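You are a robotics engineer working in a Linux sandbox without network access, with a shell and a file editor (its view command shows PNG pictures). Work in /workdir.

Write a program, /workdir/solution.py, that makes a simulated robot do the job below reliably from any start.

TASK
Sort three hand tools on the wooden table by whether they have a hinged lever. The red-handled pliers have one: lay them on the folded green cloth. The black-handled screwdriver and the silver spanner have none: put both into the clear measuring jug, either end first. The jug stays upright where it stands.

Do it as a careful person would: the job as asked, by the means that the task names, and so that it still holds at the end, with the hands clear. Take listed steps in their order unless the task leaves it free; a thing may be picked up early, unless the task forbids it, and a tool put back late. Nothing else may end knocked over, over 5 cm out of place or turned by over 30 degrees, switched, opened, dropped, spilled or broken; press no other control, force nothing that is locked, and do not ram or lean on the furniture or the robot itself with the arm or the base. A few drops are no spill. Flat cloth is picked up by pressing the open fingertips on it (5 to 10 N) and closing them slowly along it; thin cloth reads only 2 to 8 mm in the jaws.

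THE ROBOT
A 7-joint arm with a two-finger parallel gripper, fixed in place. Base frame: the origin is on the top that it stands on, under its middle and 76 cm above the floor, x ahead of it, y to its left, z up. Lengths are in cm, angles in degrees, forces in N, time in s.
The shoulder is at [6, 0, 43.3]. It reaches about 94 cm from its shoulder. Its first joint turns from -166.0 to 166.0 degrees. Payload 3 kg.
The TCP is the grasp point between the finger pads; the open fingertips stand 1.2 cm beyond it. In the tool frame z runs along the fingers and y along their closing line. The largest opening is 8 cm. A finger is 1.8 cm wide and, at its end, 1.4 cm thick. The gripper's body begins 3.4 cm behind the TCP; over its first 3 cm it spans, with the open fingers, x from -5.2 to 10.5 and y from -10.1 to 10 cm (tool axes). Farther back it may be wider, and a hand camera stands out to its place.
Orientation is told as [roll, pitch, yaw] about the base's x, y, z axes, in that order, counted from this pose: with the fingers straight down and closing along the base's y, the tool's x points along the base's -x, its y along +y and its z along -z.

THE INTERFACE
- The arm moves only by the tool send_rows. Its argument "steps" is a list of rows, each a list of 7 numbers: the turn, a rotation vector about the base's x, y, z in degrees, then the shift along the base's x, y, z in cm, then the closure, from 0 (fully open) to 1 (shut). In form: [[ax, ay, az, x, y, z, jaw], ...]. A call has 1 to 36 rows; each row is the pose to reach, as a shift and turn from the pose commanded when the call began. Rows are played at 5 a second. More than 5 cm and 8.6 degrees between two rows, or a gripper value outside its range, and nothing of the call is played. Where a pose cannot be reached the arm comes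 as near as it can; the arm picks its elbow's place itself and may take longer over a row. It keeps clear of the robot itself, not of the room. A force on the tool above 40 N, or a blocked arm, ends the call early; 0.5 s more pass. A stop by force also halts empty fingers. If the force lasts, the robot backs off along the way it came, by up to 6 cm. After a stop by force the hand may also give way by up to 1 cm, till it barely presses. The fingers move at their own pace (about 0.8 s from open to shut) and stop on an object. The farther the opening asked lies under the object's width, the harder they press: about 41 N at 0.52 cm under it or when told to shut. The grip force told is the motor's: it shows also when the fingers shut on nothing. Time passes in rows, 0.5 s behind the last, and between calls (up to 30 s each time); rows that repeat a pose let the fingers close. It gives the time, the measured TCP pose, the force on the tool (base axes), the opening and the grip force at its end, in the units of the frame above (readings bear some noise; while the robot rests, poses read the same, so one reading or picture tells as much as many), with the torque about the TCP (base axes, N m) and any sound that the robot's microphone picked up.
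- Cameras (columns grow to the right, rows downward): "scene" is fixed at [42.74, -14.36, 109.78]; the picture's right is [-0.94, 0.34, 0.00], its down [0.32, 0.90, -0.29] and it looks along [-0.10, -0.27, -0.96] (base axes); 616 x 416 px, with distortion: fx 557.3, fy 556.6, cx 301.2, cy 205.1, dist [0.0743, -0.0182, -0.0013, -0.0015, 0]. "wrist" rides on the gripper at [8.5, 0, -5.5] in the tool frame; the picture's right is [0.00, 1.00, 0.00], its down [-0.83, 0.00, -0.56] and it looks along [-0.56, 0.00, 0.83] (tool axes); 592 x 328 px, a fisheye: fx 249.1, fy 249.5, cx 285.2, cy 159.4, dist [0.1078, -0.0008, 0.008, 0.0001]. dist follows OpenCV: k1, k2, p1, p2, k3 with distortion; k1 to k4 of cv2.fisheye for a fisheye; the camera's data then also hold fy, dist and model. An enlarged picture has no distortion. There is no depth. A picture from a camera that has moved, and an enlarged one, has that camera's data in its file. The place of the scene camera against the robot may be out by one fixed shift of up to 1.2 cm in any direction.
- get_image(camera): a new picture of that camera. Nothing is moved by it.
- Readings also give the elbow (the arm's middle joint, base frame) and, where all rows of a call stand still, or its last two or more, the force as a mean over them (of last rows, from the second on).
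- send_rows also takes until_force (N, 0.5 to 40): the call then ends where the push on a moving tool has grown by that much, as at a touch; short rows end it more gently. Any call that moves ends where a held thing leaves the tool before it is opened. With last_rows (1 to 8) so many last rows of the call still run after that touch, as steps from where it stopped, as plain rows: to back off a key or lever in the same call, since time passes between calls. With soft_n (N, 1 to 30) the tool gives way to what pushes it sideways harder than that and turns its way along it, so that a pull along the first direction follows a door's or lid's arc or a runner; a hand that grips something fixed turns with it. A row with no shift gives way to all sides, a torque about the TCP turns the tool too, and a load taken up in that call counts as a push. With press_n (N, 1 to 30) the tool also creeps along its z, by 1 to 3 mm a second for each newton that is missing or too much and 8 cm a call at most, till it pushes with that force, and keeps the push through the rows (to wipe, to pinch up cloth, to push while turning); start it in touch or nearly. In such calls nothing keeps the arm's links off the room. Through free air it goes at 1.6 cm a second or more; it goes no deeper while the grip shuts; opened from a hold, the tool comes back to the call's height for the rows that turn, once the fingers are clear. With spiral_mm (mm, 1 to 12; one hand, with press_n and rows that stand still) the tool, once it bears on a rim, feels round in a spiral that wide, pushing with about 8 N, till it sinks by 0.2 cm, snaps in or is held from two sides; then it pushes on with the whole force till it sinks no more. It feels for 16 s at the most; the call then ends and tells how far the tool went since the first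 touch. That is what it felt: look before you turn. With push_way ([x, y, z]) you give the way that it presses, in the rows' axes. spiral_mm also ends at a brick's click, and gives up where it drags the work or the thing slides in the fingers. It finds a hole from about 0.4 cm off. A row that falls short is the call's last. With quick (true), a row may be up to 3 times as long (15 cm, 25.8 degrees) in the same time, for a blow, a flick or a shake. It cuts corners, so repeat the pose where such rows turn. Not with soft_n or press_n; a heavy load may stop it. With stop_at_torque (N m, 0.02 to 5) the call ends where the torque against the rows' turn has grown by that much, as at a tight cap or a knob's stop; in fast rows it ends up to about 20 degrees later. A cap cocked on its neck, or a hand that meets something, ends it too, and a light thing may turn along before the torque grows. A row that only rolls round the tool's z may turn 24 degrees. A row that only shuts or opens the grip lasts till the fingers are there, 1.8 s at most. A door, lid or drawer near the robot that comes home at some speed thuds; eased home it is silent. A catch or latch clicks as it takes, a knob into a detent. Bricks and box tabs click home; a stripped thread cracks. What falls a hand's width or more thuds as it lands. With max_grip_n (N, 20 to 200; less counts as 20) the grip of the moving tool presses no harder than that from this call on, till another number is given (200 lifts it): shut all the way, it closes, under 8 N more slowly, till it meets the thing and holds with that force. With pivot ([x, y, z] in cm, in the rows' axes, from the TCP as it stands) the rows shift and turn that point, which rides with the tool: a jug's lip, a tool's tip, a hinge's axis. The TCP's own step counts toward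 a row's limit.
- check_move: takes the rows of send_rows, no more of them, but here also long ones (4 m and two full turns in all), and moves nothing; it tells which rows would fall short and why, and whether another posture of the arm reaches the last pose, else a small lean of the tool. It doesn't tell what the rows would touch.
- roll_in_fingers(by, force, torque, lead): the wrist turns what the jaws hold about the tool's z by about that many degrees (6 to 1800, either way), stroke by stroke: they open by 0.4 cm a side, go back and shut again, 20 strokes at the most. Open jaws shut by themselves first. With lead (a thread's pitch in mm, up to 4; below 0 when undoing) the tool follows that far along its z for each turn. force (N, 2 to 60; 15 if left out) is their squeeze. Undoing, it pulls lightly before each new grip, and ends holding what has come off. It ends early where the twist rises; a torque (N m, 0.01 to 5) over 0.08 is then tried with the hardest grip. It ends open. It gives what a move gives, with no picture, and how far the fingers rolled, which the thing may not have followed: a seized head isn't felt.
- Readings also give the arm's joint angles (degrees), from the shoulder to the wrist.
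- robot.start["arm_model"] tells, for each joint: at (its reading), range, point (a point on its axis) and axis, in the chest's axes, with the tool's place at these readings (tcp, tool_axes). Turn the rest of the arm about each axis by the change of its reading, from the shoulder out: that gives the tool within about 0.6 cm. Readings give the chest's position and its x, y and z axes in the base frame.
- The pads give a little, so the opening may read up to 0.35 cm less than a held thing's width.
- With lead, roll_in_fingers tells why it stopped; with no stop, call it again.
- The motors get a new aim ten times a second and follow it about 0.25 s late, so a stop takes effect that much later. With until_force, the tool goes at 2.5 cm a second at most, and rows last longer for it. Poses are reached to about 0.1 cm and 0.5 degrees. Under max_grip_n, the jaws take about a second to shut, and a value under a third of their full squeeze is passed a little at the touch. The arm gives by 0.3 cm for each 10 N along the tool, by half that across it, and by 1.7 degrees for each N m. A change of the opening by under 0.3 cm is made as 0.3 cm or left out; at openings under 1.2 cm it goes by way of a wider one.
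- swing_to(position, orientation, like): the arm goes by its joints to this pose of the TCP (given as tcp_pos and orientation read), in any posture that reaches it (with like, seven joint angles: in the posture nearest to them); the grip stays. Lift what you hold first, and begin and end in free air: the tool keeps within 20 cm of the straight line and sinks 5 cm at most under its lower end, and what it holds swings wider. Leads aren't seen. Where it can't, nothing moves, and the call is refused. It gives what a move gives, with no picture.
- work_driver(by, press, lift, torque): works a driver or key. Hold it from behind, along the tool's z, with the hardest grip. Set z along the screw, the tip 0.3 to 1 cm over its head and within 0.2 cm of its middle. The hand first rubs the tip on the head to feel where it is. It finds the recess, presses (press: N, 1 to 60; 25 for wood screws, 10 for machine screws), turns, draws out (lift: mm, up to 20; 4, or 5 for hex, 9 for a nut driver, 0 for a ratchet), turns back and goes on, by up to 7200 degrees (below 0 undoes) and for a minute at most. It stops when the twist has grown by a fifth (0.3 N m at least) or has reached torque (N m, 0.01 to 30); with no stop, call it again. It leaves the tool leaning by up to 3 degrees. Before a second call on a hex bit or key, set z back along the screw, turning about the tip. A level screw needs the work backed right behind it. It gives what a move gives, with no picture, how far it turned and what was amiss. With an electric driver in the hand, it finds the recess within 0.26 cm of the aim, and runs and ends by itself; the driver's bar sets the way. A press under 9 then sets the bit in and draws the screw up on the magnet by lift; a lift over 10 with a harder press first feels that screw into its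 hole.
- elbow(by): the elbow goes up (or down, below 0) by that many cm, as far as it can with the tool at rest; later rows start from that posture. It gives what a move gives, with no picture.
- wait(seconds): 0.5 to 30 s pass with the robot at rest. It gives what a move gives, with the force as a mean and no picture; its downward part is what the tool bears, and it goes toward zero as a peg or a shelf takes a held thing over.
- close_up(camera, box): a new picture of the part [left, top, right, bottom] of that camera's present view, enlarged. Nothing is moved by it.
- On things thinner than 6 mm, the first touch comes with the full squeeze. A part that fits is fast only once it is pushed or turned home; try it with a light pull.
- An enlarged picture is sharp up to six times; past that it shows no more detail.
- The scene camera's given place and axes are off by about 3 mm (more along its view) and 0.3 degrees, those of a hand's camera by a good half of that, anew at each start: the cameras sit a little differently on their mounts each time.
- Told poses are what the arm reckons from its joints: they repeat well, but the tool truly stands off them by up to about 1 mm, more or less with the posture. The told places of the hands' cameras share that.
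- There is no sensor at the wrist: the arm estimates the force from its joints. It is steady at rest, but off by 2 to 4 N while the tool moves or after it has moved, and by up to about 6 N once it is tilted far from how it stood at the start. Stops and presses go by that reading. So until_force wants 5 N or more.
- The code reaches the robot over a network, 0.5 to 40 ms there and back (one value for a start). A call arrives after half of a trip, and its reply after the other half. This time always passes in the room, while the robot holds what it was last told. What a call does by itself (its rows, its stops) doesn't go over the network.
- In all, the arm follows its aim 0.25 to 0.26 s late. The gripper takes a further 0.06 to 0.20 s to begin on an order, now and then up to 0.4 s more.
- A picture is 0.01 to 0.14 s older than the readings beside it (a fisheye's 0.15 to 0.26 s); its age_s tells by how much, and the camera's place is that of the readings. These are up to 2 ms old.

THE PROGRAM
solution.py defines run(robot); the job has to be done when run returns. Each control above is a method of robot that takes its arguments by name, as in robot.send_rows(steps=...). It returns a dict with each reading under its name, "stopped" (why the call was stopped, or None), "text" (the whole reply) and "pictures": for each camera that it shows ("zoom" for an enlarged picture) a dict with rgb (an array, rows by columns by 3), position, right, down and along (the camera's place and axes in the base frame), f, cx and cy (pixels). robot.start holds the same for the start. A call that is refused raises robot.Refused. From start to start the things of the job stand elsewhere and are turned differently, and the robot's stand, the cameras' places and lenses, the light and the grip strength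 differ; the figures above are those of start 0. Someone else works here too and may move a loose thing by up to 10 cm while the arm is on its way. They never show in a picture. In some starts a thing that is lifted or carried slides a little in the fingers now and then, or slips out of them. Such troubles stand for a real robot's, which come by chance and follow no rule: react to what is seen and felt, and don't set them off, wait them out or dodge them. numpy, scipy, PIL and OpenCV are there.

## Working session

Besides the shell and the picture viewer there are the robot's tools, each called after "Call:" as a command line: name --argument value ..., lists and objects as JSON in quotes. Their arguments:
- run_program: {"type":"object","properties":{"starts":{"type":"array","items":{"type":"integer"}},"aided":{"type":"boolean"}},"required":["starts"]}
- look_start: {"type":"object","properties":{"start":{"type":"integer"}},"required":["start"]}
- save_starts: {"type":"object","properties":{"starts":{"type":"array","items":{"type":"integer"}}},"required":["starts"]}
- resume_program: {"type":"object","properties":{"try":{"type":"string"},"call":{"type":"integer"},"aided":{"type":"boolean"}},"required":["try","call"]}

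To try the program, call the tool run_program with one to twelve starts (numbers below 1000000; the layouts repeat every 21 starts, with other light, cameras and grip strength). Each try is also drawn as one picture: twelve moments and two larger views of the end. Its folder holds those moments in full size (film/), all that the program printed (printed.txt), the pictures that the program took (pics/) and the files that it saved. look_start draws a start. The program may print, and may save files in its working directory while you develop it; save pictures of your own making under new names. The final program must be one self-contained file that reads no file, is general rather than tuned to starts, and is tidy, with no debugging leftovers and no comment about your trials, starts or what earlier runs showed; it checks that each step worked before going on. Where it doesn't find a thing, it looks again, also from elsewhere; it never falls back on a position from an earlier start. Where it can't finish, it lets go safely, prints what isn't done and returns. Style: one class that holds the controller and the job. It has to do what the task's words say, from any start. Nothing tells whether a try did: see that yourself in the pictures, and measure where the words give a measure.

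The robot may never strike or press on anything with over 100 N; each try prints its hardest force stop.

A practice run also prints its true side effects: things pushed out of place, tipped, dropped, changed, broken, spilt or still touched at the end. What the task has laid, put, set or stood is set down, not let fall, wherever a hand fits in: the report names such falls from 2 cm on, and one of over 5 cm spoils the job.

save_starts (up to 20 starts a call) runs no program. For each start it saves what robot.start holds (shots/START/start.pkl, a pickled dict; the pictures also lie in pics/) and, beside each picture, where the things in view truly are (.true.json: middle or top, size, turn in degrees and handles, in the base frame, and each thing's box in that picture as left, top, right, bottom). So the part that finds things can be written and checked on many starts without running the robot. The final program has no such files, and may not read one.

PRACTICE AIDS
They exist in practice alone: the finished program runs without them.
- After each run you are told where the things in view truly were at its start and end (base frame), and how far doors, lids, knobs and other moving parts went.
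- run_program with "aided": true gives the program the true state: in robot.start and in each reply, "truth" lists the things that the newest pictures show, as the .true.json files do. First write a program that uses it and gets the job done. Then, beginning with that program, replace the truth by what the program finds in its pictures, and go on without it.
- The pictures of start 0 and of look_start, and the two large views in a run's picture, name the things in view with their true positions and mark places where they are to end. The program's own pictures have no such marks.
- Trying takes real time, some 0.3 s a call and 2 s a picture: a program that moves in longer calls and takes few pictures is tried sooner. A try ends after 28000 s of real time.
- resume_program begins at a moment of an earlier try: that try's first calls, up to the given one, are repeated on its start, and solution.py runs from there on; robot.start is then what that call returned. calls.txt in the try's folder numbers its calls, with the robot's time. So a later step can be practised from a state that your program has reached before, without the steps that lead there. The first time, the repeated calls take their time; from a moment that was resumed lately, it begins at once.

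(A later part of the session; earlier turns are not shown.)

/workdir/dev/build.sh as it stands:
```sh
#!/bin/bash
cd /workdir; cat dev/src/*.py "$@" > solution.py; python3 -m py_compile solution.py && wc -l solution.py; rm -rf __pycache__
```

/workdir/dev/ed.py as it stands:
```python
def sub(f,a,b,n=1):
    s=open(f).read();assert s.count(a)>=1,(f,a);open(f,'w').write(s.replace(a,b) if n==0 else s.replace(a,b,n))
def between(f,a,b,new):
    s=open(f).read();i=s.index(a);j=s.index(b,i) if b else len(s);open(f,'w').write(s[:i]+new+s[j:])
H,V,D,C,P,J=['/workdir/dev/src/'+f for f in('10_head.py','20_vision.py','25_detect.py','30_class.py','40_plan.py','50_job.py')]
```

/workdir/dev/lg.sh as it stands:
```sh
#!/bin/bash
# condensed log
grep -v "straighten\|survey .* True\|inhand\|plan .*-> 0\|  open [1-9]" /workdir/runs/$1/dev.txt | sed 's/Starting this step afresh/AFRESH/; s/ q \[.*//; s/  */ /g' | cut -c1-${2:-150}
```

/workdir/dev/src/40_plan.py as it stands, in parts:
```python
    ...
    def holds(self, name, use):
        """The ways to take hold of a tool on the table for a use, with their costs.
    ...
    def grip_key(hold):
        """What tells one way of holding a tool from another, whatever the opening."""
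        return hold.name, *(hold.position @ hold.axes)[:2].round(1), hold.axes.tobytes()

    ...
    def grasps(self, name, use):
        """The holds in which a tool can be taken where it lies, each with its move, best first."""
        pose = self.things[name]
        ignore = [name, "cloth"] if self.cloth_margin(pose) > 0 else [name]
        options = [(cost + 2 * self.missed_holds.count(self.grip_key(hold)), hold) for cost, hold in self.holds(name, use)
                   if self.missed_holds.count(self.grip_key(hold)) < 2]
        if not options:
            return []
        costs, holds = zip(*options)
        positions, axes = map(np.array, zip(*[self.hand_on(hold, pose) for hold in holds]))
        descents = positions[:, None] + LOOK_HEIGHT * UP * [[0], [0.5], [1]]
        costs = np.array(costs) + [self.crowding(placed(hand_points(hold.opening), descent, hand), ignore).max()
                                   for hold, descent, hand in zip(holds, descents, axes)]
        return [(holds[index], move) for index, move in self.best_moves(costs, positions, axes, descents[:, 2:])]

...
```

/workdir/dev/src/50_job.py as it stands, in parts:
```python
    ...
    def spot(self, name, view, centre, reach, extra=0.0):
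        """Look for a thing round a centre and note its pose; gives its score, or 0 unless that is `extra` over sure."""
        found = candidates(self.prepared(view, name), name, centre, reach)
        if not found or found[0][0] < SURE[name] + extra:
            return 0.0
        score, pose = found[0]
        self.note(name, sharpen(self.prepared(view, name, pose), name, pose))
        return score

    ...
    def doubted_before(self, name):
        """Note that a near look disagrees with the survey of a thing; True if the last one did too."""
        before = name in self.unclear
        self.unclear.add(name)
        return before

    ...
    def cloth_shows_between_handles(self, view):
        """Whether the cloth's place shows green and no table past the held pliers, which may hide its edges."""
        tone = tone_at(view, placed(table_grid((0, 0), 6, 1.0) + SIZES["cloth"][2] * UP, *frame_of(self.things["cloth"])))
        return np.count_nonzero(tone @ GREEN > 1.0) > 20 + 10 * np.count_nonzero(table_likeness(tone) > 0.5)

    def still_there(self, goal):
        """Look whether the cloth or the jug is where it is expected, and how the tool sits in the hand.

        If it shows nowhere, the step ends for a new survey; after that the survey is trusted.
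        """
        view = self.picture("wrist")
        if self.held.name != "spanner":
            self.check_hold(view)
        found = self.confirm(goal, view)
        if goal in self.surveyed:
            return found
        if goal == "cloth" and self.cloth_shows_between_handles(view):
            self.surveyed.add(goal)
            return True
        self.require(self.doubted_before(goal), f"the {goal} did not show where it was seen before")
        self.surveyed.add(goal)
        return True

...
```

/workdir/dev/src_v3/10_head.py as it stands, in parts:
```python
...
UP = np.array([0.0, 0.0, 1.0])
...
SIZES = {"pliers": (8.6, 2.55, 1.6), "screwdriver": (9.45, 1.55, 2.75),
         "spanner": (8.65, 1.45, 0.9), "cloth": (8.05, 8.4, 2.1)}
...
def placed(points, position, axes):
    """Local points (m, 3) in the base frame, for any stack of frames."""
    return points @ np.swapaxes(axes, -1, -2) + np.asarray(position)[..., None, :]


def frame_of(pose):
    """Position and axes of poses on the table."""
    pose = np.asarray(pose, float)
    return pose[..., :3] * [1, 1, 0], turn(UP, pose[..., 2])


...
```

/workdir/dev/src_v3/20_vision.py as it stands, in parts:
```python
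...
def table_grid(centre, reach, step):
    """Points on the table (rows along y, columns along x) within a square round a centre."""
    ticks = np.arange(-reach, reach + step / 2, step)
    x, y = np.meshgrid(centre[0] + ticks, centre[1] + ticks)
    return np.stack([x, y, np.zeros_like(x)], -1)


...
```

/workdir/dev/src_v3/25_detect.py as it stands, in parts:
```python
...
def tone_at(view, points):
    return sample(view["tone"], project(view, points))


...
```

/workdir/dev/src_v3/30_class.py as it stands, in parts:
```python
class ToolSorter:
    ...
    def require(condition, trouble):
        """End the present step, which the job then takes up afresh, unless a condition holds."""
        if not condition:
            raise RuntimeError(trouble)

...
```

```bash
cd /workdir; cat > /tmp/e.py <<'E'
import sys; sys.path.insert(0,'/workdir/dev')
from ed import *
between(J,'''        if goal == "cloth" and self.cloth_shows_between_handles(view):''','''        self.surveyed.add(goal)
        return True

    def line_up''','''        self.require(goal == "cloth" and self.cloth_shows_between_handles(view) or self.doubted_before(goal),
                     f"the {goal} did not show where it was seen before")
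''')
sub(J,'''        tone = tone_at(view, placed(table_grid((0, 0), 6, 1.0) + SIZES["cloth"][2] * UP, *frame_of(self.things["cloth"])))
''','''        top = table_grid((0, 0), 6, 1.0) + SIZES["cloth"][2] * UP
        tone = tone_at(view, placed(top, *frame_of(self.things["cloth"])))
''')
sub(J,'''"""Look for a thing round a centre and note its pose; gives its score, or 0 unless that is `extra` over sure."""''','''"""Look for a thing round a centre. A score of `extra` over a sure find is noted and given; else 0."""''')
sub(P,'''        options = [(cost + 2 * self.missed_holds.count(self.grip_key(hold)), hold) for cost, hold in self.holds(name, use)
                   if self.missed_holds.count(self.grip_key(hold)) < 2]
''','''        misses = Counter(self.missed_holds)
        options = [(cost + 2 * misses[self.grip_key(hold)], hold) for cost, hold in self.holds(name, use)
                   if misses[self.grip_key(hold)] < 2]
''')
E
python3 /tmp/e.py; sed -n '/def still_there/,/def line_up/p' dev/src/50_job.py; dev/build.sh dev/p_dev.py; awk 'length>120{print FILENAME": "FNR": "length}' dev/src/*.py; grep -E " (27[0-9]|28[0-9])\.[0-9] s" runs/029_start112/calls.txt | tr '\n' ';'; grep -E " (33[0-9]|34[0-9])\.[0-9] s" runs/029_start112/calls.txt | tr '\n' ';'
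```

```text
    def still_there(self, goal):
        """Look whether the cloth or the jug is where it is expected, and how the tool sits in the hand.

        If it shows nowhere, the step ends for a new survey; after that the survey is trusted.
        """
        view = self.picture("wrist")
        if self.held.name != "spanner":
            self.check_hold(view)
        found = self.confirm(goal, view)
        if goal in self.surveyed:
            return found
        self.require(goal == "cloth" and self.cloth_shows_between_handles(view) or self.doubted_before(goal),
                     f"the {goal} did not show where it was seen before")
        self.surveyed.add(goal)
        return True

    def line_up(self):
1756 solution.py
222 274.1 s send_rows;223 274.1 s get_image;224 276.4 s send_rows;225 278.9 s send_rows;226 278.9 s get_image;227 279.3 s check_move;228 282.3 s send_rows;229 282.3 s check_move;230 284.0 s send_rows;231 284.1 s check_move;232 286.2 s send_rows;233 287.2 s wait;234 287.2 s get_image;235 287.9 s check_move;260 330.4 s send_rows;261 330.4 s check_move;262 332.8 s send_rows;263 333.8 s wait;264 333.8 s get_image;265 336.1 s send_rows;266 337.1 s wait;267 337.1 s get_image;268 339.1 s send_rows;269 340.1 s wait;270 340.1 s get_image;271 340.2 s check_move;272 342.3 s send_rows;273 342.4 s check_move;274 344.5 s send_rows;275 344.6 s check_move;276 346.8 s send_rows;277 347.8 s wait;278 347.8 s get_image;
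```

Call:
resume_program --try "029_start112" --call 263 --aided true

```text
start 112: the program ran to its end; ended at 775 s after 317 calls; force stops 0; side effects: none; picture: runs/030_start112/film.png
truly, at the start (base frame, cm): pliers middle [42.4, 53.6, 0.8], turned 140.0 degrees; folded cleaning cloth middle [25.5, 33.6, 1.0], turned -125.0 degrees; cross-head screwdriver middle [20.2, 71.3, 1.4], turned -19.0 degrees; measuring jug middle [68.8, 62.4, 7.3], turned -104.0 degrees; spanner middle [42.3, 43.7, 0.4], turned 130.0 degrees
truly, at the end (base frame, cm): pliers middle [26.6, 33.3, 2.8], turned 53.0 degrees; folded cleaning cloth middle [25.6, 33.6, 1.0], turned -125.0 degrees; cross-head screwdriver middle [70.0, 63.0, 8.5], turned 48.0 degrees; measuring jug middle [69.0, 62.6, 7.3], turned -103.0 degrees; spanner middle [67.9, 63.0, 8.2], turned 33.0 degrees; ball bearing middle [44.6, 73.7, 0.8], turned 45.0 degrees; ball bearing middle [39.7, 68.5, 0.8], turned 45.0 degrees; yellow parts tray middle [41.0, 72.1, 1.1], turned 45.0 degrees; pan-head screw middle [51.6, 79.2, 0.9], turned 53.0 degrees; ball bearing middle [39.9, 73.8, 0.8], turned 45.0 degrees
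truly, parts that move: track link turns from 0 (shut) to 50 (open) degrees: -0 at the start, -0 to -0 on the way, -0 at the end; track link turns from 0 (shut) to 50 (open) degrees: -0 at the start, -0 to -0 on the way, -0 at the end; track link turns from 0 (shut) to 50 (open) degrees: 0 at the start, 0 to 0 on the way, 0 at the end; track link turns from 0 (shut) to 50 (open) degrees: -0 at the start, -0 to -0 on the way, -0 at the end; track link turns from 0 (shut) to 50 (open) degrees: 0 at the start, 0 to 0 on the way, 0 at the end; track link turns from 0 (shut) to 50 (open) degrees: 0 at the start, 0 to 0 on the way, 0 at the end; track link turns from 0 (shut) to 50 (open) degrees: 0 at the start, 0 to 0 on the way, 0 at the end; filter basket lid turns from 0 (shut) to 120 (open) degrees: 10.8 at the start, 10.8 to 10.8 on the way, 10.8 at the end
  775 end ['pliers', 'screwdriver', 'spanner'] real 390
```

```bash
cd /workdir; dev/lg.sh 030_start112 130
```

```text
 335 FOLLOW short [63.8 62.6 46.5] goal [63.9 62.8 48. ] F [2.2, 0.7, 1.8] ['run', 'run', 'shift']
 335 hover_over -> False
 344 GLIDE failed [ 56. 12. -1. 99. 0. 69. -27.] to [-40. 7. 39.] ['hover_over', 'travel_to_best', 'reach'] every row is in reach
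 348 GLIDE failed [ 51. 12. 4. 99. -1. 69. -82.] to [-37. 3. 39.] ['hover_over', 'travel_to_best', 'reach'] every row is in reach
 350 GLIDE failed [ 52. 12. 3. 99. -1. 69. -54.] to [-39. 5. 39.] ['hover_over', 'travel_to_best', 'reach'] every row is in reach
 353 GLIDE failed [ 47. 12. 8. 99. -2. 69. -112.] to [-34. 4. 39.] ['hover_over', 'travel_to_best', 'reach'] every row is in reach
 358 GLIDE failed [57. 12. -2. 99. 1. 69. -0.] to [-32. 8. 40.] ['hover_over', 'travel_to_best', 'reach'] every row is in reach
 360 GLIDE failed [ 55. 12. 0. 99. 0. 69. -25.] to [-32. 5. 39.] ['hover_over', 'travel_to_best', 'reach'] every row is in reach
 362 GLIDE failed [ 52. 12. 3. 99. -0. 69. -50.] to [-31. 3. 39.] ['hover_over', 'travel_to_best', 'reach'] every row is in reach
 364 GLIDE failed [ 50. 12. 5. 99. -1. 69. -78.] to [-29. 2. 38.] ['hover_over', 'travel_to_best', 'reach'] every row is in reach
 364 hover_over -> False
 383 spot jug #4 0.7658867427280971 0.77 [-0.44 -0.26 0. ]
 389 survey jug -> (True, np.int64(256), -103.0)
 404 spot cloth #8 0.0 0.37 
 425 spot cloth #10 0.627113574888648 0.63 [ 0.34 0.28 -1.01]
 450 spot screwdriver #15 0.8559528822992362 0.86 [-0.08 0.29 0.24]
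 466 spot spanner #19 0.8014877627730934 0.8 [ 0.06 -0.54 -0.88]
 483 spot pliers #23 0.9362980117057933 0.94 [ 0.15 -0.2 1.09]
 489 plan pliers flat -> (6, 0.6)
 499 confirm pliers #26 True 0.92 0.93 [ 0.32 -0.18 0.29]
 506 open 0.0 gap 4.81 [25.3 34.9 3.6] tilt 18
 516 check_hold -> same
 516 confirm cloth #27 True 0.65 0.06 [-0.52 0.18 -2.06]
 523 lower -> 0.06
 523 release pliers [26. 33.9 52.9] z 3.6
 537 spot cloth #31 0.5812664962396389 0.58 [-1.07 0.25 1.63]
 537 spot pliers #31 0.9316466872034401 0.93 [ 0.3 -0.08 0.3 ]
 537 in_place pliers -> True
 537 plan spanner slide -> (6, 0.1)
 548 confirm spanner #32 True 0.75 0.71 [ 0.11 -0.06 -1.36]
 555 open 0.0 gap 1.61 [54.3 55.6 1.3] tilt 0
 562 release spanner [ 47. 48.8 175.6] z 1.3
 567 slide -> None
 567 TRUTH moved spanner [58.4, 55.2, 0.4] 177.0 -> [47.2, 48.7, 0.4] 177.0
 577 spot spanner #34 0.7972611516721486 0.8 [-0.03 -0.37 0.2 ]
 583 plan spanner upright -> (2, 1.3)
 594 confirm spanner #37 True 0.81 0.75 [-0.06 0.03 -0.97]
 601 open 0.0 gap 1.84 [54.8 48.1 1.5] tilt 31
 612 confirm jug #38 True 0.53 0.51 [-0.24 0.15 0. ]
 624 lower -> 0.07
 624 release spanner [ 70. 64.3 -43. ] z 16.6
 643 spot jug #42 0.7624701908656529 0.76 [-0.33 -0.36 0. ]
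 649 leaning spanner #42 0.26 top [64.8 60.8 15.3] true [67.8, 62.5, 8.4]
 649 in_place spanner -> True
 649 plan screwdriver flat -> (4, 0.4)
 660 confirm screwdriver #45 True 0.75 0.38 [-1.11 0.11 -0.72]
 668 open 0.0 gap 3.08 [15.4 73.1 1.5] tilt 18
 682 FOLLOW short stopped in row 10: the force on the tool changed by as much [26.6 57. 1.8] goal [26.5 57. 1.5] F [2.5, 0.0, 1.0]
 683 lower -> 0.45
 683 release screwdriver [ 30. 55. -29.9] z 2.0
 697 spot screwdriver #47 0.7176866905361998 0.72 [0.13 0.25 0.07]
 703 plan screwdriver upright -> (8, 0.3)
 714 confirm screwdriver #50 True 0.8 0.81 [-0.21 0.13 -0.05]
 721 open 0.0 gap 3.08 [24.3 58.6 1.6] tilt 37
 737 check_hold -> (array([-0.9, 0. , 0.7]), 8)
 737 confirm jug #51 True 0.64 0.52 [-0.23 0.25 0. ]
 748 lower -> 0.35
 748 release screwdriver [72.5 62.7 15.2] z 17.3
 767 TRUTH moved spanner [67.8, 62.5, 8.4] 36.0 -> [67.9, 63.0, 8.2] 33.0
 767 spot jug #55 0.7018671308244978 0.7 [-0.42 -0.37 0. ]
 773 leaning spanner #55 0.22 top [64.5 61.2 15.3] true [67.9, 63.0, 8.2]
 773 leaning screwdriver #55 0.95 top [67. 59.7 16.7] true [70.0, 63.0, 8.5]
 773 in_place screwdriver -> True
 775 end ['pliers', 'screwdriver', 'spanner']
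```

Call:
run_program --starts '[200,201,202,203,204,205,206,207,208,209,210,211]' --aided true

```text
start 200: the program ran to its end; ended at 438 s after 303 calls; force stops 0; side effects: none; picture: runs/031_start200/film.png
truly, at the start (base frame, cm): pliers middle [66.3, 19.1, 0.8], turned -71.0 degrees; folded cleaning cloth middle [28.6, -2.7, 1.0], turned 68.0 degrees; cross-head screwdriver middle [78.2, 31.2, 1.4], turned -87.0 degrees; measuring jug middle [99.2, -0.8, 7.3], turned -24.0 degrees; spanner middle [77.0, -2.0, 0.4], turned -158.0 degrees
truly, at the end (base frame, cm): pliers middle [28.9, -3.3, 2.8], turned -141.0 degrees; folded cleaning cloth middle [28.6, -2.7, 1.0], turned 68.0 degrees; cross-head screwdriver middle [98.1, 0.1, 8.5], turned -148.0 degrees; measuring jug middle [99.2, -0.8, 7.3], turned -24.0 degrees; spanner middle [99.8, -1.4, 8.4], turned 174.0 degrees; ball bearing middle [86.5, 20.4, 0.8], turned 0.0 degrees; ball bearing middle [93.6, 20.6, 0.8], turned 0.0 degrees; yellow parts tray middle [90.0, 22.0, 1.1], turned 0.0 degrees; ball bearing middle [90.4, 24.0, 0.8], turned 0.0 degrees
truly, parts that move: track link turns from 0 (shut) to 50 (open) degrees: -0 at the start, -0 to -0 on the way, -0 at the end; track link turns from 0 (shut) to 50 (open) degrees: -0 at the start, -0 to -0 on the way, -0 at the end; track link turns from 0 (shut) to 50 (open) degrees: -0 at the start, -0 to -0 on the way, -0 at the end; track link turns from 0 (shut) to 50 (open) degrees: -0 at the start, -0 to -0 on the way, -0 at the end; track link turns from 0 (shut) to 50 (open) degrees: -0 at the start, -0 to -0 on the way, -0 at the end; track link turns from 0 (shut) to 50 (open) degrees: 0 at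 the start, 0 to 0 on the way, 0 at the end; track link turns from 0 (shut) to 50 (open) degrees: 0 at the start, 0 to 0 on the way, 0 at the end; track link turns from 0 (shut) to 50 (open) degrees: 0 at the start, 0 to 0 on the way, 0 at the end
119 Starting this step afresh: the fingers did not get the pliers.
  438 end ['pliers', 'screwdriver', 'spanner'] real 475

start 201: the program ran to its end; ended at 327 s after 238 calls; force stops 0; side effects: none; picture: runs/031_start201/film.png
truly, at the start (base frame, cm): pliers middle [62.2, -10.0, 0.8], turned -173.0 degrees; folded cleaning cloth middle [26.9, -8.2, 1.0], turned -178.0 degrees; cross-head screwdriver middle [67.4, 18.5, 1.4], turned -8.0 degrees; measuring jug middle [92.8, -1.0, 7.3], turned -85.0 degrees; spanner middle [62.8, 4.0, 0.4], turned -85.0 degrees
truly, at the end (base frame, cm): pliers middle [27.5, -7.9, 2.8], turned 140.0 degrees; folded cleaning cloth middle [26.9, -8.2, 1.0], turned -178.0 degrees; cross-head screwdriver middle [93.0, 0.3, 8.5], turned 117.0 degrees; measuring jug middle [92.9, -1.0, 7.3], turned -85.0 degrees; spanner middle [95.3, 0.5, 8.5], turned -161.0 degrees; ball bearing middle [86.5, 15.4, 0.8], turned 0.0 degrees; yellow parts tray middle [90.0, 17.0, 1.1], turned 0.0 degrees; ball bearing middle [90.4, 19.0, 0.8], turned 0.0 degrees; ball bearing middle [93.6, 15.6, 0.8], turned 0.0 degrees
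truly, parts that move: track link turns from 0 (shut) to 50 (open) degrees: -0 at the start, -0 to -0 on the way, -0 at the end; track link turns from 0 (shut) to 50 (open) degrees: -0 at the start, -0 to -0 on the way, -0 at the end; track link turns from 0 (shut) to 50 (open) degrees: -0 at the start, -0 to -0 on the way, -0 at the end; track link turns from 0 (shut) to 50 (open) degrees: -0 at the start, -0 to -0 on the way, -0 at the end; track link turns from 0 (shut) to 50 (open) degrees: -0 at the start, -0 to -0 on the way, -0 at the end; track link turns from 0 (shut) to 50 (open) degrees: 0 at the start, 0 to 0 on the way, 0 at the end; filter basket lid turns from 0 (shut) to 120 (open) degrees: 10.8 at the start, 10.8 to 10.8 on the way, 10.8 at the end; track link turns from 0 (shut) to 50 (open) degrees: 0 at the start, 0 to 0 on the way, 0 at the end
  328 end ['pliers', 'screwdriver', 'spanner'] real 379

start 202: the program ran to its end; ended at 395 s after 282 calls; force stops 0; side effects: none; picture: runs/031_start202/film.png
truly, at the start (base frame, cm): pliers middle [40.0, 40.2, 0.8], turned -61.0 degrees; folded cleaning cloth middle [25.6, 19.9, 1.0], turned 107.0 degrees; cross-head screwdriver middle [29.9, 62.1, 1.4], turned 98.0 degrees; measuring jug middle [58.5, 57.3, 7.3], turned -139.0 degrees; spanner middle [62.4, 41.7, 0.4], turned 61.0 degrees; filter basket lid middle [2.3, 73.3, 16.5], turned to 10.8 degrees (shut 0.0, open 120.0); pump seal screw middle [-14.0, 43.0, 10.6], turned to 0.0 degrees (shut 0.0, open 720.0); pump grille middle [-20.1, 48.9, 15.6], turned 45.0 degrees; front right wheel middle [-4.8, 59.1, 7.5], turned to -0.0 degrees (shut 0.0, open 360.0); track link middle [9.1, 44.3, 1.4], turned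 to 0.0 degrees (shut 0.0, open 50.0); track link middle [6.6, 46.5, 1.4], turned to 0.0 degrees (shut 0.0, open 50.0); track link middle [8.1, 40.6, 1.4], turned to 0.0 degrees (shut 0.0, open 50.0); track link middle [11.9, 39.1, 1.4], turned to 0.0 degrees (shut 0.0, open 50.0); pump impeller middle [-20.1, 48.9, 13.8], turned to 0.0 degrees (shut 0.0, open 360.0); track link middle [8.3, 38.2, 1.4], turned to 0.0 degrees (shut 0.0, open 50.0); hood safety button middle [-17.0, 61.4, 15.1], slid to -0.0 (shut 0.0, open 0.3)
truly, at the end (base frame, cm): pliers middle [25.1, 20.5, 2.8], turned -129.0 degrees; folded cleaning cloth middle [25.7, 20.0, 1.0], turned 107.0 degrees; cross-head screwdriver middle [59.4, 58.4, 8.5], turned -28.0 degrees; measuring jug middle [58.5, 57.3, 7.3], turned -139.0 degrees; spanner middle [58.7, 61.2, 8.6], turned -75.0 degrees; ball bearing middle [46.8, 68.5, 0.8], turned 45.0 degrees; yellow parts tray middle [48.1, 72.1, 1.1], turned 45.0 degrees; ball bearing middle [47.0, 73.8, 0.8], turned 45.0 degrees; ball bearing middle [51.6, 73.7, 0.8], turned 45.0 degrees
truly, parts that move: filter basket lid turns from 0 (shut) to 120 (open) degrees: 10.8 at the start, 10.8 to 10.8 on the way, 10.8 at the end; pump seal screw turns from 0 (shut) to 720 (open) degrees: 0 at the start, 0 to 0 on the way, 0 at the end; front right wheel turns from 0 (shut) to 360 (open) degrees: -0 at the start, -0 to -0 on the way, -0 at the end; track link turns from 0 (shut) to 50 (open) degrees: 0 at the start, 0 to 0 on the way, 0 at the end; track link turns from 0 (shut) to 50 (open) degrees: 0 at the start, 0 to 0 on the way, 0 at the end; track link turns from 0 (shut) to 50 (open) degrees: 0 at the start, 0 to 0 on the way, 0 at the end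; track link turns from 0 (shut) to 50 (open) degrees: 0 at the start, 0 to 0 on the way, 0 at the end; pump impeller turns from 0 (shut) to 360 (open) degrees: 0 at the start, 0 to 0 on the way, 0 at the end
112 Starting this step afresh: the fingers did not get the pliers.
214 Starting this step afresh: the spanner slipped out of the fingers.
  395 end ['pliers', 'screwdriver', 'spanner'] real 473

start 203: the program ran to its end; ended at 365 s after 255 calls; force stops 0; side effects: none; picture: runs/031_start203/film.png
truly, at the start (base frame, cm): pliers middle [43.3, 35.1, 0.8], turned -48.0 degrees; folded cleaning cloth middle [24.5, 20.4, 1.0], turned 123.0 degrees; cross-head screwdriver middle [24.8, 65.0, 1.4], turned 148.0 degrees; measuring jug middle [52.4, 56.9, 7.3], turned -72.0 degrees; spanner middle [43.1, 47.4, 0.4], turned 135.0 degrees
truly, at the end (base frame, cm): pliers middle [25.5, 19.8, 2.8], turned -128.0 degrees; folded cleaning cloth middle [24.5, 20.4, 1.0], turned 123.0 degrees; cross-head screwdriver middle [51.8, 58.8, 8.6], turned -15.0 degrees; measuring jug middle [52.4, 56.9, 7.3], turned -72.0 degrees; spanner middle [50.9, 61.6, 8.4], turned -66.0 degrees; ball bearing middle [39.7, 68.5, 0.8], turned 45.0 degrees; yellow parts tray middle [41.0, 72.1, 1.1], turned 45.0 degrees; ball bearing middle [39.9, 73.8, 0.8], turned 45.0 degrees; ball bearing middle [44.6, 73.7, 0.8], turned 45.0 degrees
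truly, parts that move: track link turns from 0 (shut) to 50 (open) degrees: -0 at the start, -0 to -0 on the way, -0 at the end; track link turns from 0 (shut) to 50 (open) degrees: -0 at the start, -0 to -0 on the way, -0 at the end; track link turns from 0 (shut) to 50 (open) degrees: -0 at the start, -0 to -0 on the way, -0 at the end; track link turns from 0 (shut) to 50 (open) degrees: 0 at the start, 0 to 0 on the way, 0 at the end; track link turns from 0 (shut) to 50 (open) degrees: 0 at the start, 0 to 0 on the way, 0 at the end; filter basket catch turns from 90 (shut) to 0 (open) degrees: 0 at the start, 0 to 0 on the way, 0 at the end; filter basket lid turns from 0 (shut) to 120 (open) degrees: 10.8 at the start, 10.8 to 10.8 on the way, 10.8 at the end; front right wheel turns from 0 (shut) to 360 (open) degrees: -0 at the start, -0 to -0 on the way, -0 at the end
106 Starting this step afresh: the pliers slipped out of the fingers.
  365 end ['pliers', 'screwdriver', 'spanner'] real 416

start 204: the program ran to its end; ended at 444 s after 312 calls; force stops 0; side effects: none; picture: runs/031_start204/film.png
truly, at the start (base frame, cm): pliers middle [34.5, 47.7, 0.8], turned 118.0 degrees; folded cleaning cloth middle [18.8, 14.0, 1.0], turned -140.0 degrees; cross-head screwdriver middle [20.4, 82.5, 1.4], turned -56.0 degrees; measuring jug middle [58.3, 71.1, 7.3], turned 49.0 degrees; spanner middle [62.6, 50.3, 0.4], turned 41.0 degrees
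truly, at the end (base frame, cm): pliers middle [18.8, 13.2, 2.8], turned -5.0 degrees; folded cleaning cloth middle [18.8, 14.0, 1.0], turned -140.0 degrees; cross-head screwdriver middle [57.5, 69.9, 8.5], turned 157.0 degrees; measuring jug middle [58.2, 71.1, 7.3], turned 49.0 degrees; spanner middle [58.0, 72.8, 8.6], turned -96.0 degrees; ball bearing middle [46.8, 75.6, 0.8], turned 45.0 degrees; yellow parts tray middle [48.1, 79.2, 1.1], turned 45.0 degrees; ball bearing middle [47.0, 80.9, 0.8], turned 45.0 degrees; ball bearing middle [51.6, 80.7, 0.8], turned 45.0 degrees
truly, parts that move: track link turns from 0 (shut) to 50 (open) degrees: -0 at the start, -0 to -0 on the way, -0 at the end; track link turns from 0 (shut) to 50 (open) degrees: -0 at the start, -0 to -0 on the way, -0 at the end; track link turns from 0 (shut) to 50 (open) degrees: -0 at the start, -0 to -0 on the way, -0 at the end; track link turns from 0 (shut) to 50 (open) degrees: -0 at the start, -0 to -0 on the way, -0 at the end; track link turns from 0 (shut) to 50 (open) degrees: 0 at the start, 0 to 0 on the way, 0 at the end; track link turns from 0 (shut) to 50 (open) degrees: -0 at the start, -0 to -0 on the way, -0 at the end; track link turns from 0 (shut) to 50 (open) degrees: 0 at the start, 0 to 0 on the way, 0 at the end; track link turns from 0 (shut) to 50 (open) degrees: 0 at the start, 0 to 0 on the way, 0 at the end
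284 Starting this step afresh: the screwdriver did not show where it was seen before.
  444 end ['pliers', 'screwdriver', 'spanner'] real 491

start 205: the program ran to its end; ended at 385 s after 264 calls; force stops 0; side effects: none; picture: runs/031_start205/film.png
truly, at the start (base frame, cm): pliers middle [74.2, -20.4, 0.8], turned 87.0 degrees; folded cleaning cloth middle [79.2, -43.7, 1.0], turned 32.0 degrees; cross-head screwdriver middle [61.8, -18.5, 1.4], turned -103.0 degrees; measuring jug middle [82.9, 27.9, 7.3], turned -142.0 degrees; spanner middle [91.8, -8.6, 0.4], turned -169.0 degrees; filter basket catch middle [29.1, -22.8, 16.1], turned to 0.0 degrees (shut 90.0, open 0.0); filter basket lid middle [29.8, -31.5, 16.5], turned to 10.8 degrees (shut 0.0, open 120.0)
truly, at the end (base frame, cm): pliers middle [76.8, -43.9, 2.8], turned -14.0 degrees; folded cleaning cloth middle [79.2, -43.7, 1.0], turned 32.0 degrees; cross-head screwdriver middle [85.8, 28.1, 8.7], turned -122.0 degrees; measuring jug middle [82.9, 28.0, 7.3], turned -142.0 degrees; spanner middle [85.6, 29.9, 7.9], turned -128.0 degrees; nail brush middle [64.0, 30.0, 1.7], turned 170.0 degrees; sponge middle [64.0, 39.5, 1.6]; pan-head screw middle [64.9, 18.5, 0.9], turned 76.0 degrees; pan-head screw middle [61.4, 18.7, 0.9], turned 110.0 degrees; torch middle [51.5, 36.5, 2.2], turned 94.0 degrees; grease tub middle [62.0, 50.0, 1.7], turned 90.0 degrees; red parts tray middle [63.0, 15.5, 1.1], turned 90.0 degrees; pan-head screw middle [65.5, 12.5, 0.9], turned 98.0 degrees; pan-head screw middle [60.9, 12.7, 0.9], turned 80.0 degrees; small o-ring middle [50.5, 26.2, 0.2], turned 90.0 degrees
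truly, parts that move: filter basket catch turns from 90 (shut) to 0 (open) degrees: 0 at the start, 0 to 0 on the way, 0 at the end; filter basket lid turns from 0 (shut) to 120 (open) degrees: 10.8 at the start, 10.8 to 10.8 on the way, 10.8 at the end; track link turns from 0 (shut) to 50 (open) degrees: -0 at the start, -0 to -0 on the way, -0 at the end; track link turns from 0 (shut) to 50 (open) degrees: -0 at the start, -0 to -0 on the way, -0 at the end; track link turns from 0 (shut) to 50 (open) degrees: 0 at the start, 0 to 0 on the way, 0 at the end; track link turns from 0 (shut) to 50 (open) degrees: -0 at the start, -0 to -0 on the way, -0 at the end; track link turns from 0 (shut) to 50 (open) degrees: 0 at the start, 0 to 0 on the way, 0 at the end; track link turns from 0 (shut) to 50 (open) degrees: 0 at the start, 0 to 0 on the way, 0 at the end
  385 end ['pliers', 'screwdriver', 'spanner'] real 420

start 206: the program ran to its end; ended at 421 s after 300 calls; force stops 0; side effects: none; picture: runs/031_start206/film.png
truly, at the start (base frame, cm): pliers middle [55.8, 0.3, 0.8], turned 101.0 degrees; folded cleaning cloth middle [24.9, -2.6, 1.0], turned -5.0 degrees; cross-head screwdriver middle [65.5, 17.6, 1.4], turned -164.0 degrees; measuring jug middle [95.6, -2.5, 7.3], turned 20.0 degrees; spanner middle [71.9, -5.0, 0.4], turned -153.0 degrees
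truly, at the end (base frame, cm): pliers middle [27.1, -4.0, 2.8], turned 51.0 degrees; folded cleaning cloth middle [24.9, -2.6, 1.0], turned -5.0 degrees; cross-head screwdriver middle [94.5, -3.2, 8.5], turned -165.0 degrees; measuring jug middle [95.5, -2.5, 7.3], turned 20.0 degrees; spanner middle [95.8, -5.3, 8.6], turned 131.0 degrees; ball bearing middle [81.5, 20.4, 0.8], turned 0.0 degrees; ball bearing middle [88.6, 20.6, 0.8], turned 0.0 degrees; yellow parts tray middle [85.0, 22.0, 1.1], turned 0.0 degrees; ball bearing middle [85.4, 24.0, 0.8], turned 0.0 degrees; pan-head screw middle [97.5, 19.5, 0.9], turned 8.0 degrees
truly, parts that move: track link turns from 0 (shut) to 50 (open) degrees: -0 at the start, -0 to -0 on the way, -0 at the end; track link turns from 0 (shut) to 50 (open) degrees: -0 at the start, -0 to -0 on the way, -0 at the end; track link turns from 0 (shut) to 50 (open) degrees: -0 at the start, -0 to -0 on the way, -0 at the end; track link turns from 0 (shut) to 50 (open) degrees: -0 at the start, -0 to -0 on the way, -0 at the end; track link turns from 0 (shut) to 50 (open) degrees: -0 at the start, -0 to -0 on the way, -0 at the end; track link turns from 0 (shut) to 50 (open) degrees: 0 at the start, 0 to 0 on the way, 0 at the end; filter basket catch turns from 90 (shut) to 0 (open) degrees: 0 at the start, 0 to 0 on the way, 0 at the end; filter basket lid turns from 0 (shut) to 120 (open) degrees: 10.8 at the start, 10.8 to 10.8 on the way, 10.8 at the end
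168 Starting this step afresh: the fingers did not get the spanner.
  421 end ['pliers', 'screwdriver', 'spanner'] real 466

start 207: the program ran to its end; ended at 351 s after 236 calls; force stops 0; side effects: none; picture: runs/031_start207/film.png
truly, at the start (base frame, cm): pliers middle [59.8, -2.6, 0.8], turned 109.0 degrees; folded cleaning cloth middle [38.7, 8.2, 1.0], turned -82.0 degrees; cross-head screwdriver middle [61.9, 17.8, 1.4], turned 81.0 degrees; measuring jug middle [80.1, -5.1, 7.3], turned -66.0 degrees; spanner middle [76.6, 25.9, 0.4], turned -65.0 degrees; track link middle [40.8, 20.8, 1.4], turned to -0.0 degrees (shut 0.0, open 50.0); track link middle [41.0, 24.2, 1.4], turned to 0.0 degrees (shut 0.0, open 50.0); track link middle [42.7, 29.9, 1.4], turned to 0.0 degrees (shut 0.0, open 50.0); track link middle [39.4, 27.9, 1.4], turned to 0.0 degrees (shut 0.0, open 50.0); bagged ball bearing middle [49.0, 26.6, 0.5], turned 20.0 degrees; track link middle [37.7, 18.7, 1.4], turned to -0.0 degrees (shut 0.0, open 50.0); track link middle [37.9, 26.1, 1.4], turned to 0.0 degrees (shut 0.0, open 50.0); bagged ball bearing middle [51.6, 26.6, 0.5], turned 39.0 degrees; bagged ball bearing middle [49.9, 29.0, 0.5], turned 0.0 degrees; track link middle [42.5, 33.2, 1.4], turned to 0.0 degrees (shut 0.0, open 50.0); zip bag of bearings middle [50.9, 30.1, 0.4]
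truly, at the end (base frame, cm): pliers middle [40.0, 8.8, 2.8], turned -175.0 degrees; folded cleaning cloth middle [38.7, 8.2, 1.0], turned -82.0 degrees; cross-head screwdriver middle [79.8, -3.9, 8.5], turned 122.0 degrees; measuring jug middle [80.1, -5.1, 7.3], turned -66.0 degrees; spanner middle [81.8, -2.4, 8.5], turned -130.0 degrees; ball bearing middle [86.5, 20.4, 0.8], turned 0.0 degrees
truly, parts that move: track link turns from 0 (shut) to 50 (open) degrees: -0 at the start, -0 to -0 on the way, -0 at the end; track link turns from 0 (shut) to 50 (open) degrees: 0 at the start, 0 to 0 on the way, 0 at the end; track link turns from 0 (shut) to 50 (open) degrees: 0 at the start, 0 to 0 on the way, 0 at the end; track link turns from 0 (shut) to 50 (open) degrees: 0 at the start, 0 to 0 on the way, 0 at the end; track link turns from 0 (shut) to 50 (open) degrees: -0 at the start, -0 to -0 on the way, -0 at the end; track link turns from 0 (shut) to 50 (open) degrees: 0 at the start, 0 to 0 on the way, 0 at the end; track link turns from 0 (shut) to 50 (open) degrees: 0 at the start, 0 to 0 on the way, 0 at the end; track link turns from 0 (shut) to 50 (open) degrees: -0 at the start, -0 to -0 on the way, -0 at the end
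  351 end ['pliers', 'screwdriver', 'spanner'] real 380

start 208: the program ran to its end; ended at 313 s after 232 calls; force stops 0; side effects: none; picture: runs/031_start208/film.png
truly, at the start (base frame, cm): pliers middle [45.6, 38.3, 0.8], turned -90.0 degrees; folded cleaning cloth middle [28.6, 24.4, 1.0], turned 75.0 degrees; cross-head screwdriver middle [28.6, 52.8, 1.4], turned -34.0 degrees; measuring jug middle [61.9, 64.7, 7.3], turned 96.0 degrees; spanner middle [51.1, 53.9, 0.4], turned -28.0 degrees
truly, at the end (base frame, cm): pliers middle [28.2, 24.9, 2.8], turned -146.0 degrees; folded cleaning cloth middle [28.6, 24.4, 1.0], turned 75.0 degrees; cross-head screwdriver middle [63.3, 63.3, 8.6], turned -100.0 degrees; measuring jug middle [61.8, 64.7, 7.3], turned 97.0 degrees; spanner middle [62.3, 64.9, 8.2], turned -83.0 degrees; ball bearing middle [43.2, 72.0, 0.8], turned 45.0 degrees; yellow parts tray middle [44.6, 75.7, 1.1], turned 45.0 degrees; ball bearing middle [48.1, 77.2, 0.8], turned 45.0 degrees; ball bearing middle [43.4, 77.3, 0.8], turned 45.0 degrees
truly, parts that move: track link turns from 0 (shut) to 50 (open) degrees: -0 at the start, -0 to -0 on the way, -0 at the end; track link turns from 0 (shut) to 50 (open) degrees: -0 at the start, -0 to -0 on the way, -0 at the end; track link turns from 0 (shut) to 50 (open) degrees: -0 at the start, -0 to -0 on the way, -0 at the end; track link turns from 0 (shut) to 50 (open) degrees: 0 at the start, 0 to 0 on the way, 0 at the end; pump seal screw turns from 0 (shut) to 720 (open) degrees: 0 at the start, 0 to 0 on the way, 0 at the end; right hood latch turns from 90 (shut) to 0 (open) degrees: 0 at the start, 0 to 0 on the way, 0 at the end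; track link turns from 0 (shut) to 50 (open) degrees: 0 at the start, 0 to 0 on the way, 0 at the end; track link turns from 0 (shut) to 50 (open) degrees: 0 at the start, 0 to 0 on the way, 0 at the end
121 Starting this step afresh: the fingers did not get the pliers.
  313 end ['pliers', 'screwdriver', 'spanner'] real 363

start 209: the program ran to its end; ended at 440 s after 310 calls; force stops 0; side effects: none; picture: runs/031_start209/film.png
truly, at the start (base frame, cm): pliers middle [86.1, -24.6, 0.8], turned -93.0 degrees; folded cleaning cloth middle [67.1, -52.1, 1.0], turned -178.0 degrees; cross-head screwdriver middle [44.0, -27.3, 1.4], turned 12.0 degrees; measuring jug middle [71.4, 24.4, 7.3], turned 13.0 degrees; spanner middle [65.1, 3.1, 0.4], turned -87.0 degrees; small o-ring middle [40.5, 26.2, 0.2], turned 90.0 degrees; torch middle [41.5, 36.5, 2.2], turned 94.0 degrees; nail brush middle [54.0, 30.0, 1.7], turned 170.0 degrees; green parts tray middle [41.5, 16.5, 1.1], turned 90.0 degrees; pan-head screw middle [51.4, 18.7, 0.9], turned 110.0 degrees
truly, at the end (base frame, cm): pliers middle [66.5, -52.5, 2.8], turned -44.0 degrees; folded cleaning cloth middle [67.1, -52.1, 1.0], turned -178.0 degrees; cross-head screwdriver middle [71.7, 25.2, 8.7], turned -67.0 degrees; measuring jug middle [71.4, 24.4, 7.3], turned 13.0 degrees; spanner middle [69.3, 26.3, 8.5], turned -63.0 degrees; track link middle [56.3, -52.3, 1.4], turned to -0.0 degrees (shut 0.0, open 50.0); track link middle [54.2, -49.1, 1.4], turned to -0.0 degrees (shut 0.0, open 50.0); track link middle [56.6, -56.3, 1.4], turned to -0.0 degrees (shut 0.0, open 50.0); track link middle [50.8, -48.9, 1.4], turned to 0.0 degrees (shut 0.0, open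 50.0); track link middle [56.4, -60.4, 1.4], turned to -0.0 degrees (shut 0.0, open 50.0); track link middle [48.9, -52.1, 1.4], turned to 0.0 degrees (shut 0.0, open 50.0); track link middle [47.1, -50.6, 1.4], turned to 0.0 degrees (shut 0.0, open 50.0); track link middle [56.4, -64.6, 1.4], turned to -0.0 degrees (shut 0.0, open 50.0); track link middle [48.7, -56.1, 1.4], turned to 0.0 degrees (shut 0.0, open 50.0); bagged ball bearing middle [48.5, -40.9, 0.5], turned 110.0 degrees; track link middle [47.4, -54.8, 1.4], turned to 0.0 degrees (shut 0.0, open 50.0)
truly, parts that move: track link turns from 0 (shut) to 50 (open) degrees: -0 at the start, -0 to -0 on the way, -0 at the end; track link turns from 0 (shut) to 50 (open) degrees: -0 at the start, -0 to -0 on the way, -0 at the end; track link turns from 0 (shut) to 50 (open) degrees: -0 at the start, -0 to -0 on the way, -0 at the end; track link turns from 0 (shut) to 50 (open) degrees: 0 at the start, 0 to 0 on the way, 0 at the end; track link turns from 0 (shut) to 50 (open) degrees: -0 at the start, -0 to -0 on the way, -0 at the end; track link turns from 0 (shut) to 50 (open) degrees: 0 at the start, 0 to 0 on the way, 0 at the end; track link turns from 0 (shut) to 50 (open) degrees: 0 at the start, 0 to 0 on the way, 0 at the end; track link turns from 0 (shut) to 50 (open) degrees: -0 at the start, -0 to -0 on the way, -0 at the end
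  440 end ['pliers', 'screwdriver', 'spanner'] real 477

start 210: the program ran to its end; ended at 276 s after 197 calls; force stops 0; side effects: none; picture: runs/031_start210/film.png
truly, at the start (base frame, cm): pliers middle [30.2, -43.0, 0.8], turned -11.0 degrees; folded cleaning cloth middle [19.1, -17.8, 1.0], turned 118.0 degrees; cross-head screwdriver middle [42.9, -30.7, 1.4], turned 68.0 degrees; measuring jug middle [51.9, -56.3, 7.3], turned 136.0 degrees; spanner middle [59.8, -33.5, 0.4], turned 10.0 degrees
truly, at the end (base frame, cm): pliers middle [18.9, -19.7, 2.8], turned 0.0 degrees; folded cleaning cloth middle [19.1, -17.8, 1.0], turned 118.0 degrees; cross-head screwdriver middle [53.9, -58.7, 8.6], turned -158.0 degrees; measuring jug middle [51.9, -56.4, 7.3], turned 136.0 degrees; spanner middle [55.8, -56.1, 8.6], turned -148.0 degrees; ball bearing middle [68.5, -39.6, 0.8], turned -45.0 degrees; yellow parts tray middle [72.1, -41.0, 1.1], turned -45.0 degrees; ball bearing middle [73.7, -44.5, 0.8], turned -45.0 degrees; ball bearing middle [73.8, -39.9, 0.8], turned -45.0 degrees
truly, parts that move: track link turns from 0 (shut) to 50 (open) degrees: -0 at the start, -0 to -0 on the way, -0 at the end; track link turns from 0 (shut) to 50 (open) degrees: -0 at the start, -0 to -0 on the way, -0 at the end; track link turns from 0 (shut) to 50 (open) degrees: -0 at the start, -0 to -0 on the way, -0 at the end; track link turns from 0 (shut) to 50 (open) degrees: -0 at the start, -0 to -0 on the way, -0 at the end; track link turns from 0 (shut) to 50 (open) degrees: -0 at the start, -0 to -0 on the way, -0 at the end; track link turns from 0 (shut) to 50 (open) degrees: 0 at the start, 0 to 0 on the way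, 0 at the end; track link turns from 0 (shut) to 50 (open) degrees: 0 at the start, 0 to 0 on the way, 0 at the end; track link turns from 0 (shut) to 50 (open) degrees: -0 at the start, -0 to -0 on the way, -0 at the end
  276 end ['pliers', 'screwdriver', 'spanner'] real 311

start 211: the program ran to its end; ended at 425 s after 304 calls; force stops 0; side effects: none; picture: runs/031_start211/film.png
truly, at the start (base frame, cm): pliers middle [47.2, 3.8, 0.8], turned 89.0 degrees; folded cleaning cloth middle [26.2, 5.2, 1.0], turned 23.0 degrees; cross-head screwdriver middle [52.1, 29.1, 1.4], turned -74.0 degrees; measuring jug middle [78.4, 3.1, 7.3], turned -117.0 degrees; spanner middle [58.8, -4.6, 0.4], turned 143.0 degrees; right hood latch middle [26.4, 60.0, 34.6], turned to 0.0 degrees (shut 90.0, open 0.0); pump seal screw middle [15.5, 45.3, 10.6], turned to 0.0 degrees (shut 0.0, open 720.0); pump grille middle [15.4, 53.8, 15.6], turned 0.0 degrees; filter basket lid middle [48.4, 55.2, 16.5], turned to 10.8 degrees (shut 0.0, open 120.0); track link middle [29.4, 27.9, 1.4], turned to 0.0 degrees (shut 0.0, open 50.0); track link middle [32.7, 29.9, 1.4], turned to 0.0 degrees (shut 0.0, open 50.0); track link middle [31.0, 24.2, 1.4], turned to 0.0 degrees (shut 0.0, open 50.0); track link middle [27.9, 26.1, 1.4], turned to 0.0 degrees (shut 0.0, open 50.0); track link middle [32.5, 33.2, 1.4], turned to 0.0 degrees (shut 0.0, open 50.0); front right wheel middle [33.4, 50.2, 7.5], turned to -0.0 degrees (shut 0.0, open 360.0); left hood latch middle [4.4, 60.0, 34.6], turned to 0.0 degrees (shut 90.0, open 0.0)
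truly, at the end (base frame, cm): pliers middle [26.7, 3.4, 2.8], turned 57.0 degrees; folded cleaning cloth middle [26.2, 5.2, 1.0], turned 23.0 degrees; cross-head screwdriver middle [80.9, 5.0, 8.4], turned -96.0 degrees; measuring jug middle [78.5, 3.1, 7.3], turned -117.0 degrees; spanner middle [79.0, 7.7, 8.6], turned -83.0 degrees; ball bearing middle [76.5, 20.4, 0.8], turned 0.0 degrees; yellow parts tray middle [80.0, 22.0, 1.1], turned 0.0 degrees; ball bearing middle [80.4, 24.0, 0.8], turned 0.0 degrees; ball bearing middle [83.6, 20.6, 0.8], turned 0.0 degrees
truly, parts that move: right hood latch turns from 90 (shut) to 0 (open) degrees: 0 at the start, 0 to 0 on the way, 0 at the end; pump seal screw turns from 0 (shut) to 720 (open) degrees: 0 at the start, 0 to 0 on the way, 0 at the end; filter basket lid turns from 0 (shut) to 120 (open) degrees: 10.8 at the start, 10.8 to 10.8 on the way, 10.8 at the end; track link turns from 0 (shut) to 50 (open) degrees: 0 at the start, 0 to 0 on the way, 0 at the end; track link turns from 0 (shut) to 50 (open) degrees: 0 at the start, 0 to 0 on the way, 0 at the end; track link turns from 0 (shut) to 50 (open) degrees: 0 at the start, 0 to 0 on the way, 0 at the end; track link turns from 0 (shut) to 50 (open) degrees: 0 at the start, 0 to 0 on the way, 0 at the end; track link turns from 0 (shut) to 50 (open) degrees: 0 at the start, 0 to 0 on the way, 0 at the end
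166 Starting this step afresh: the fingers did not get the spanner.
  425 end ['pliers', 'screwdriver', 'spanner'] real 488
```

```bash
cd /workdir/runs; for r in 031_*; do echo "== $r: $(grep -h 'lower ->' $r/dev.txt | sed 's/.*-> //' | tr '\n' ' ') | $(grep -h leaning $r/dev.txt | awk '{print substr($3,1,2) $5}' | tr '\n' ' ')"; grep -h "GLIDE\|False\|spot .* 0.0 \|SCAN\|hover_over\|overhung" $r/dev.txt | sed 's/  */ /g' | cut -c1-140; done
```

```text
== 031_start200: 0.05 0.12 0.04 0.04  | sp0.32 sc0.98 sp0.33 
== 031_start201: 0.08 0.03 0.13 0.04  | sp0.39 sc0.95 sp0.35 
== 031_start202: 0.07 0.15 0.24  | sp0.09 sp0.28 sp0.29 sc0.88 
 231 in_place spanner -> False
== 031_start203: 0.03 0.22 0.04  | sp0.27 sp0.34 sc0.86 
== 031_start204: 0.09 0.07 0.11 0.09  | sp0.29 sp0.31 sc0.95 
 77 spot screwdriver #11 0.0 0.22 
 85 spot screwdriver #12 0.0 0.22 
 284 confirm screwdriver #37 False 0.77 0.79 [-1.58 -0.06 -0.04]
== 031_start205: 0.09 0.02 0.13 0.13  | sp0.22 sp0.13 sc0.93 
== 031_start206: 0.04 0.05 0.09 0.18 0.06  | sp0.31 sp0.31 sc0.97 
== 031_start207: 0.02 0.04 0.05 0.05  | sp0.32 sc0.96 sp0.33 
== 031_start208: 0.07 0.05 0.11  | sp0.27 sp0.22 sc0.94 
== 031_start209: 0.06 0.05 0.08 0.04 0.06  | sp0.25 sc0.93 sp0.24 
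 359 SCAN moved pliers #44 [ 71. -21. -93.] [ 83. -20. 296. 26.]
 416 confirm cloth #50 False 0.0 0 [ 0.18 -0.28 -0.71]
== 031_start210: 0.11 0.4 0.06  | sp0.31 sc0.95 sp0.44 
== 031_start211: 0.09 0.1 0.04 0.07 0.05  | sp0.33 sc0.95 sp0.34 
```

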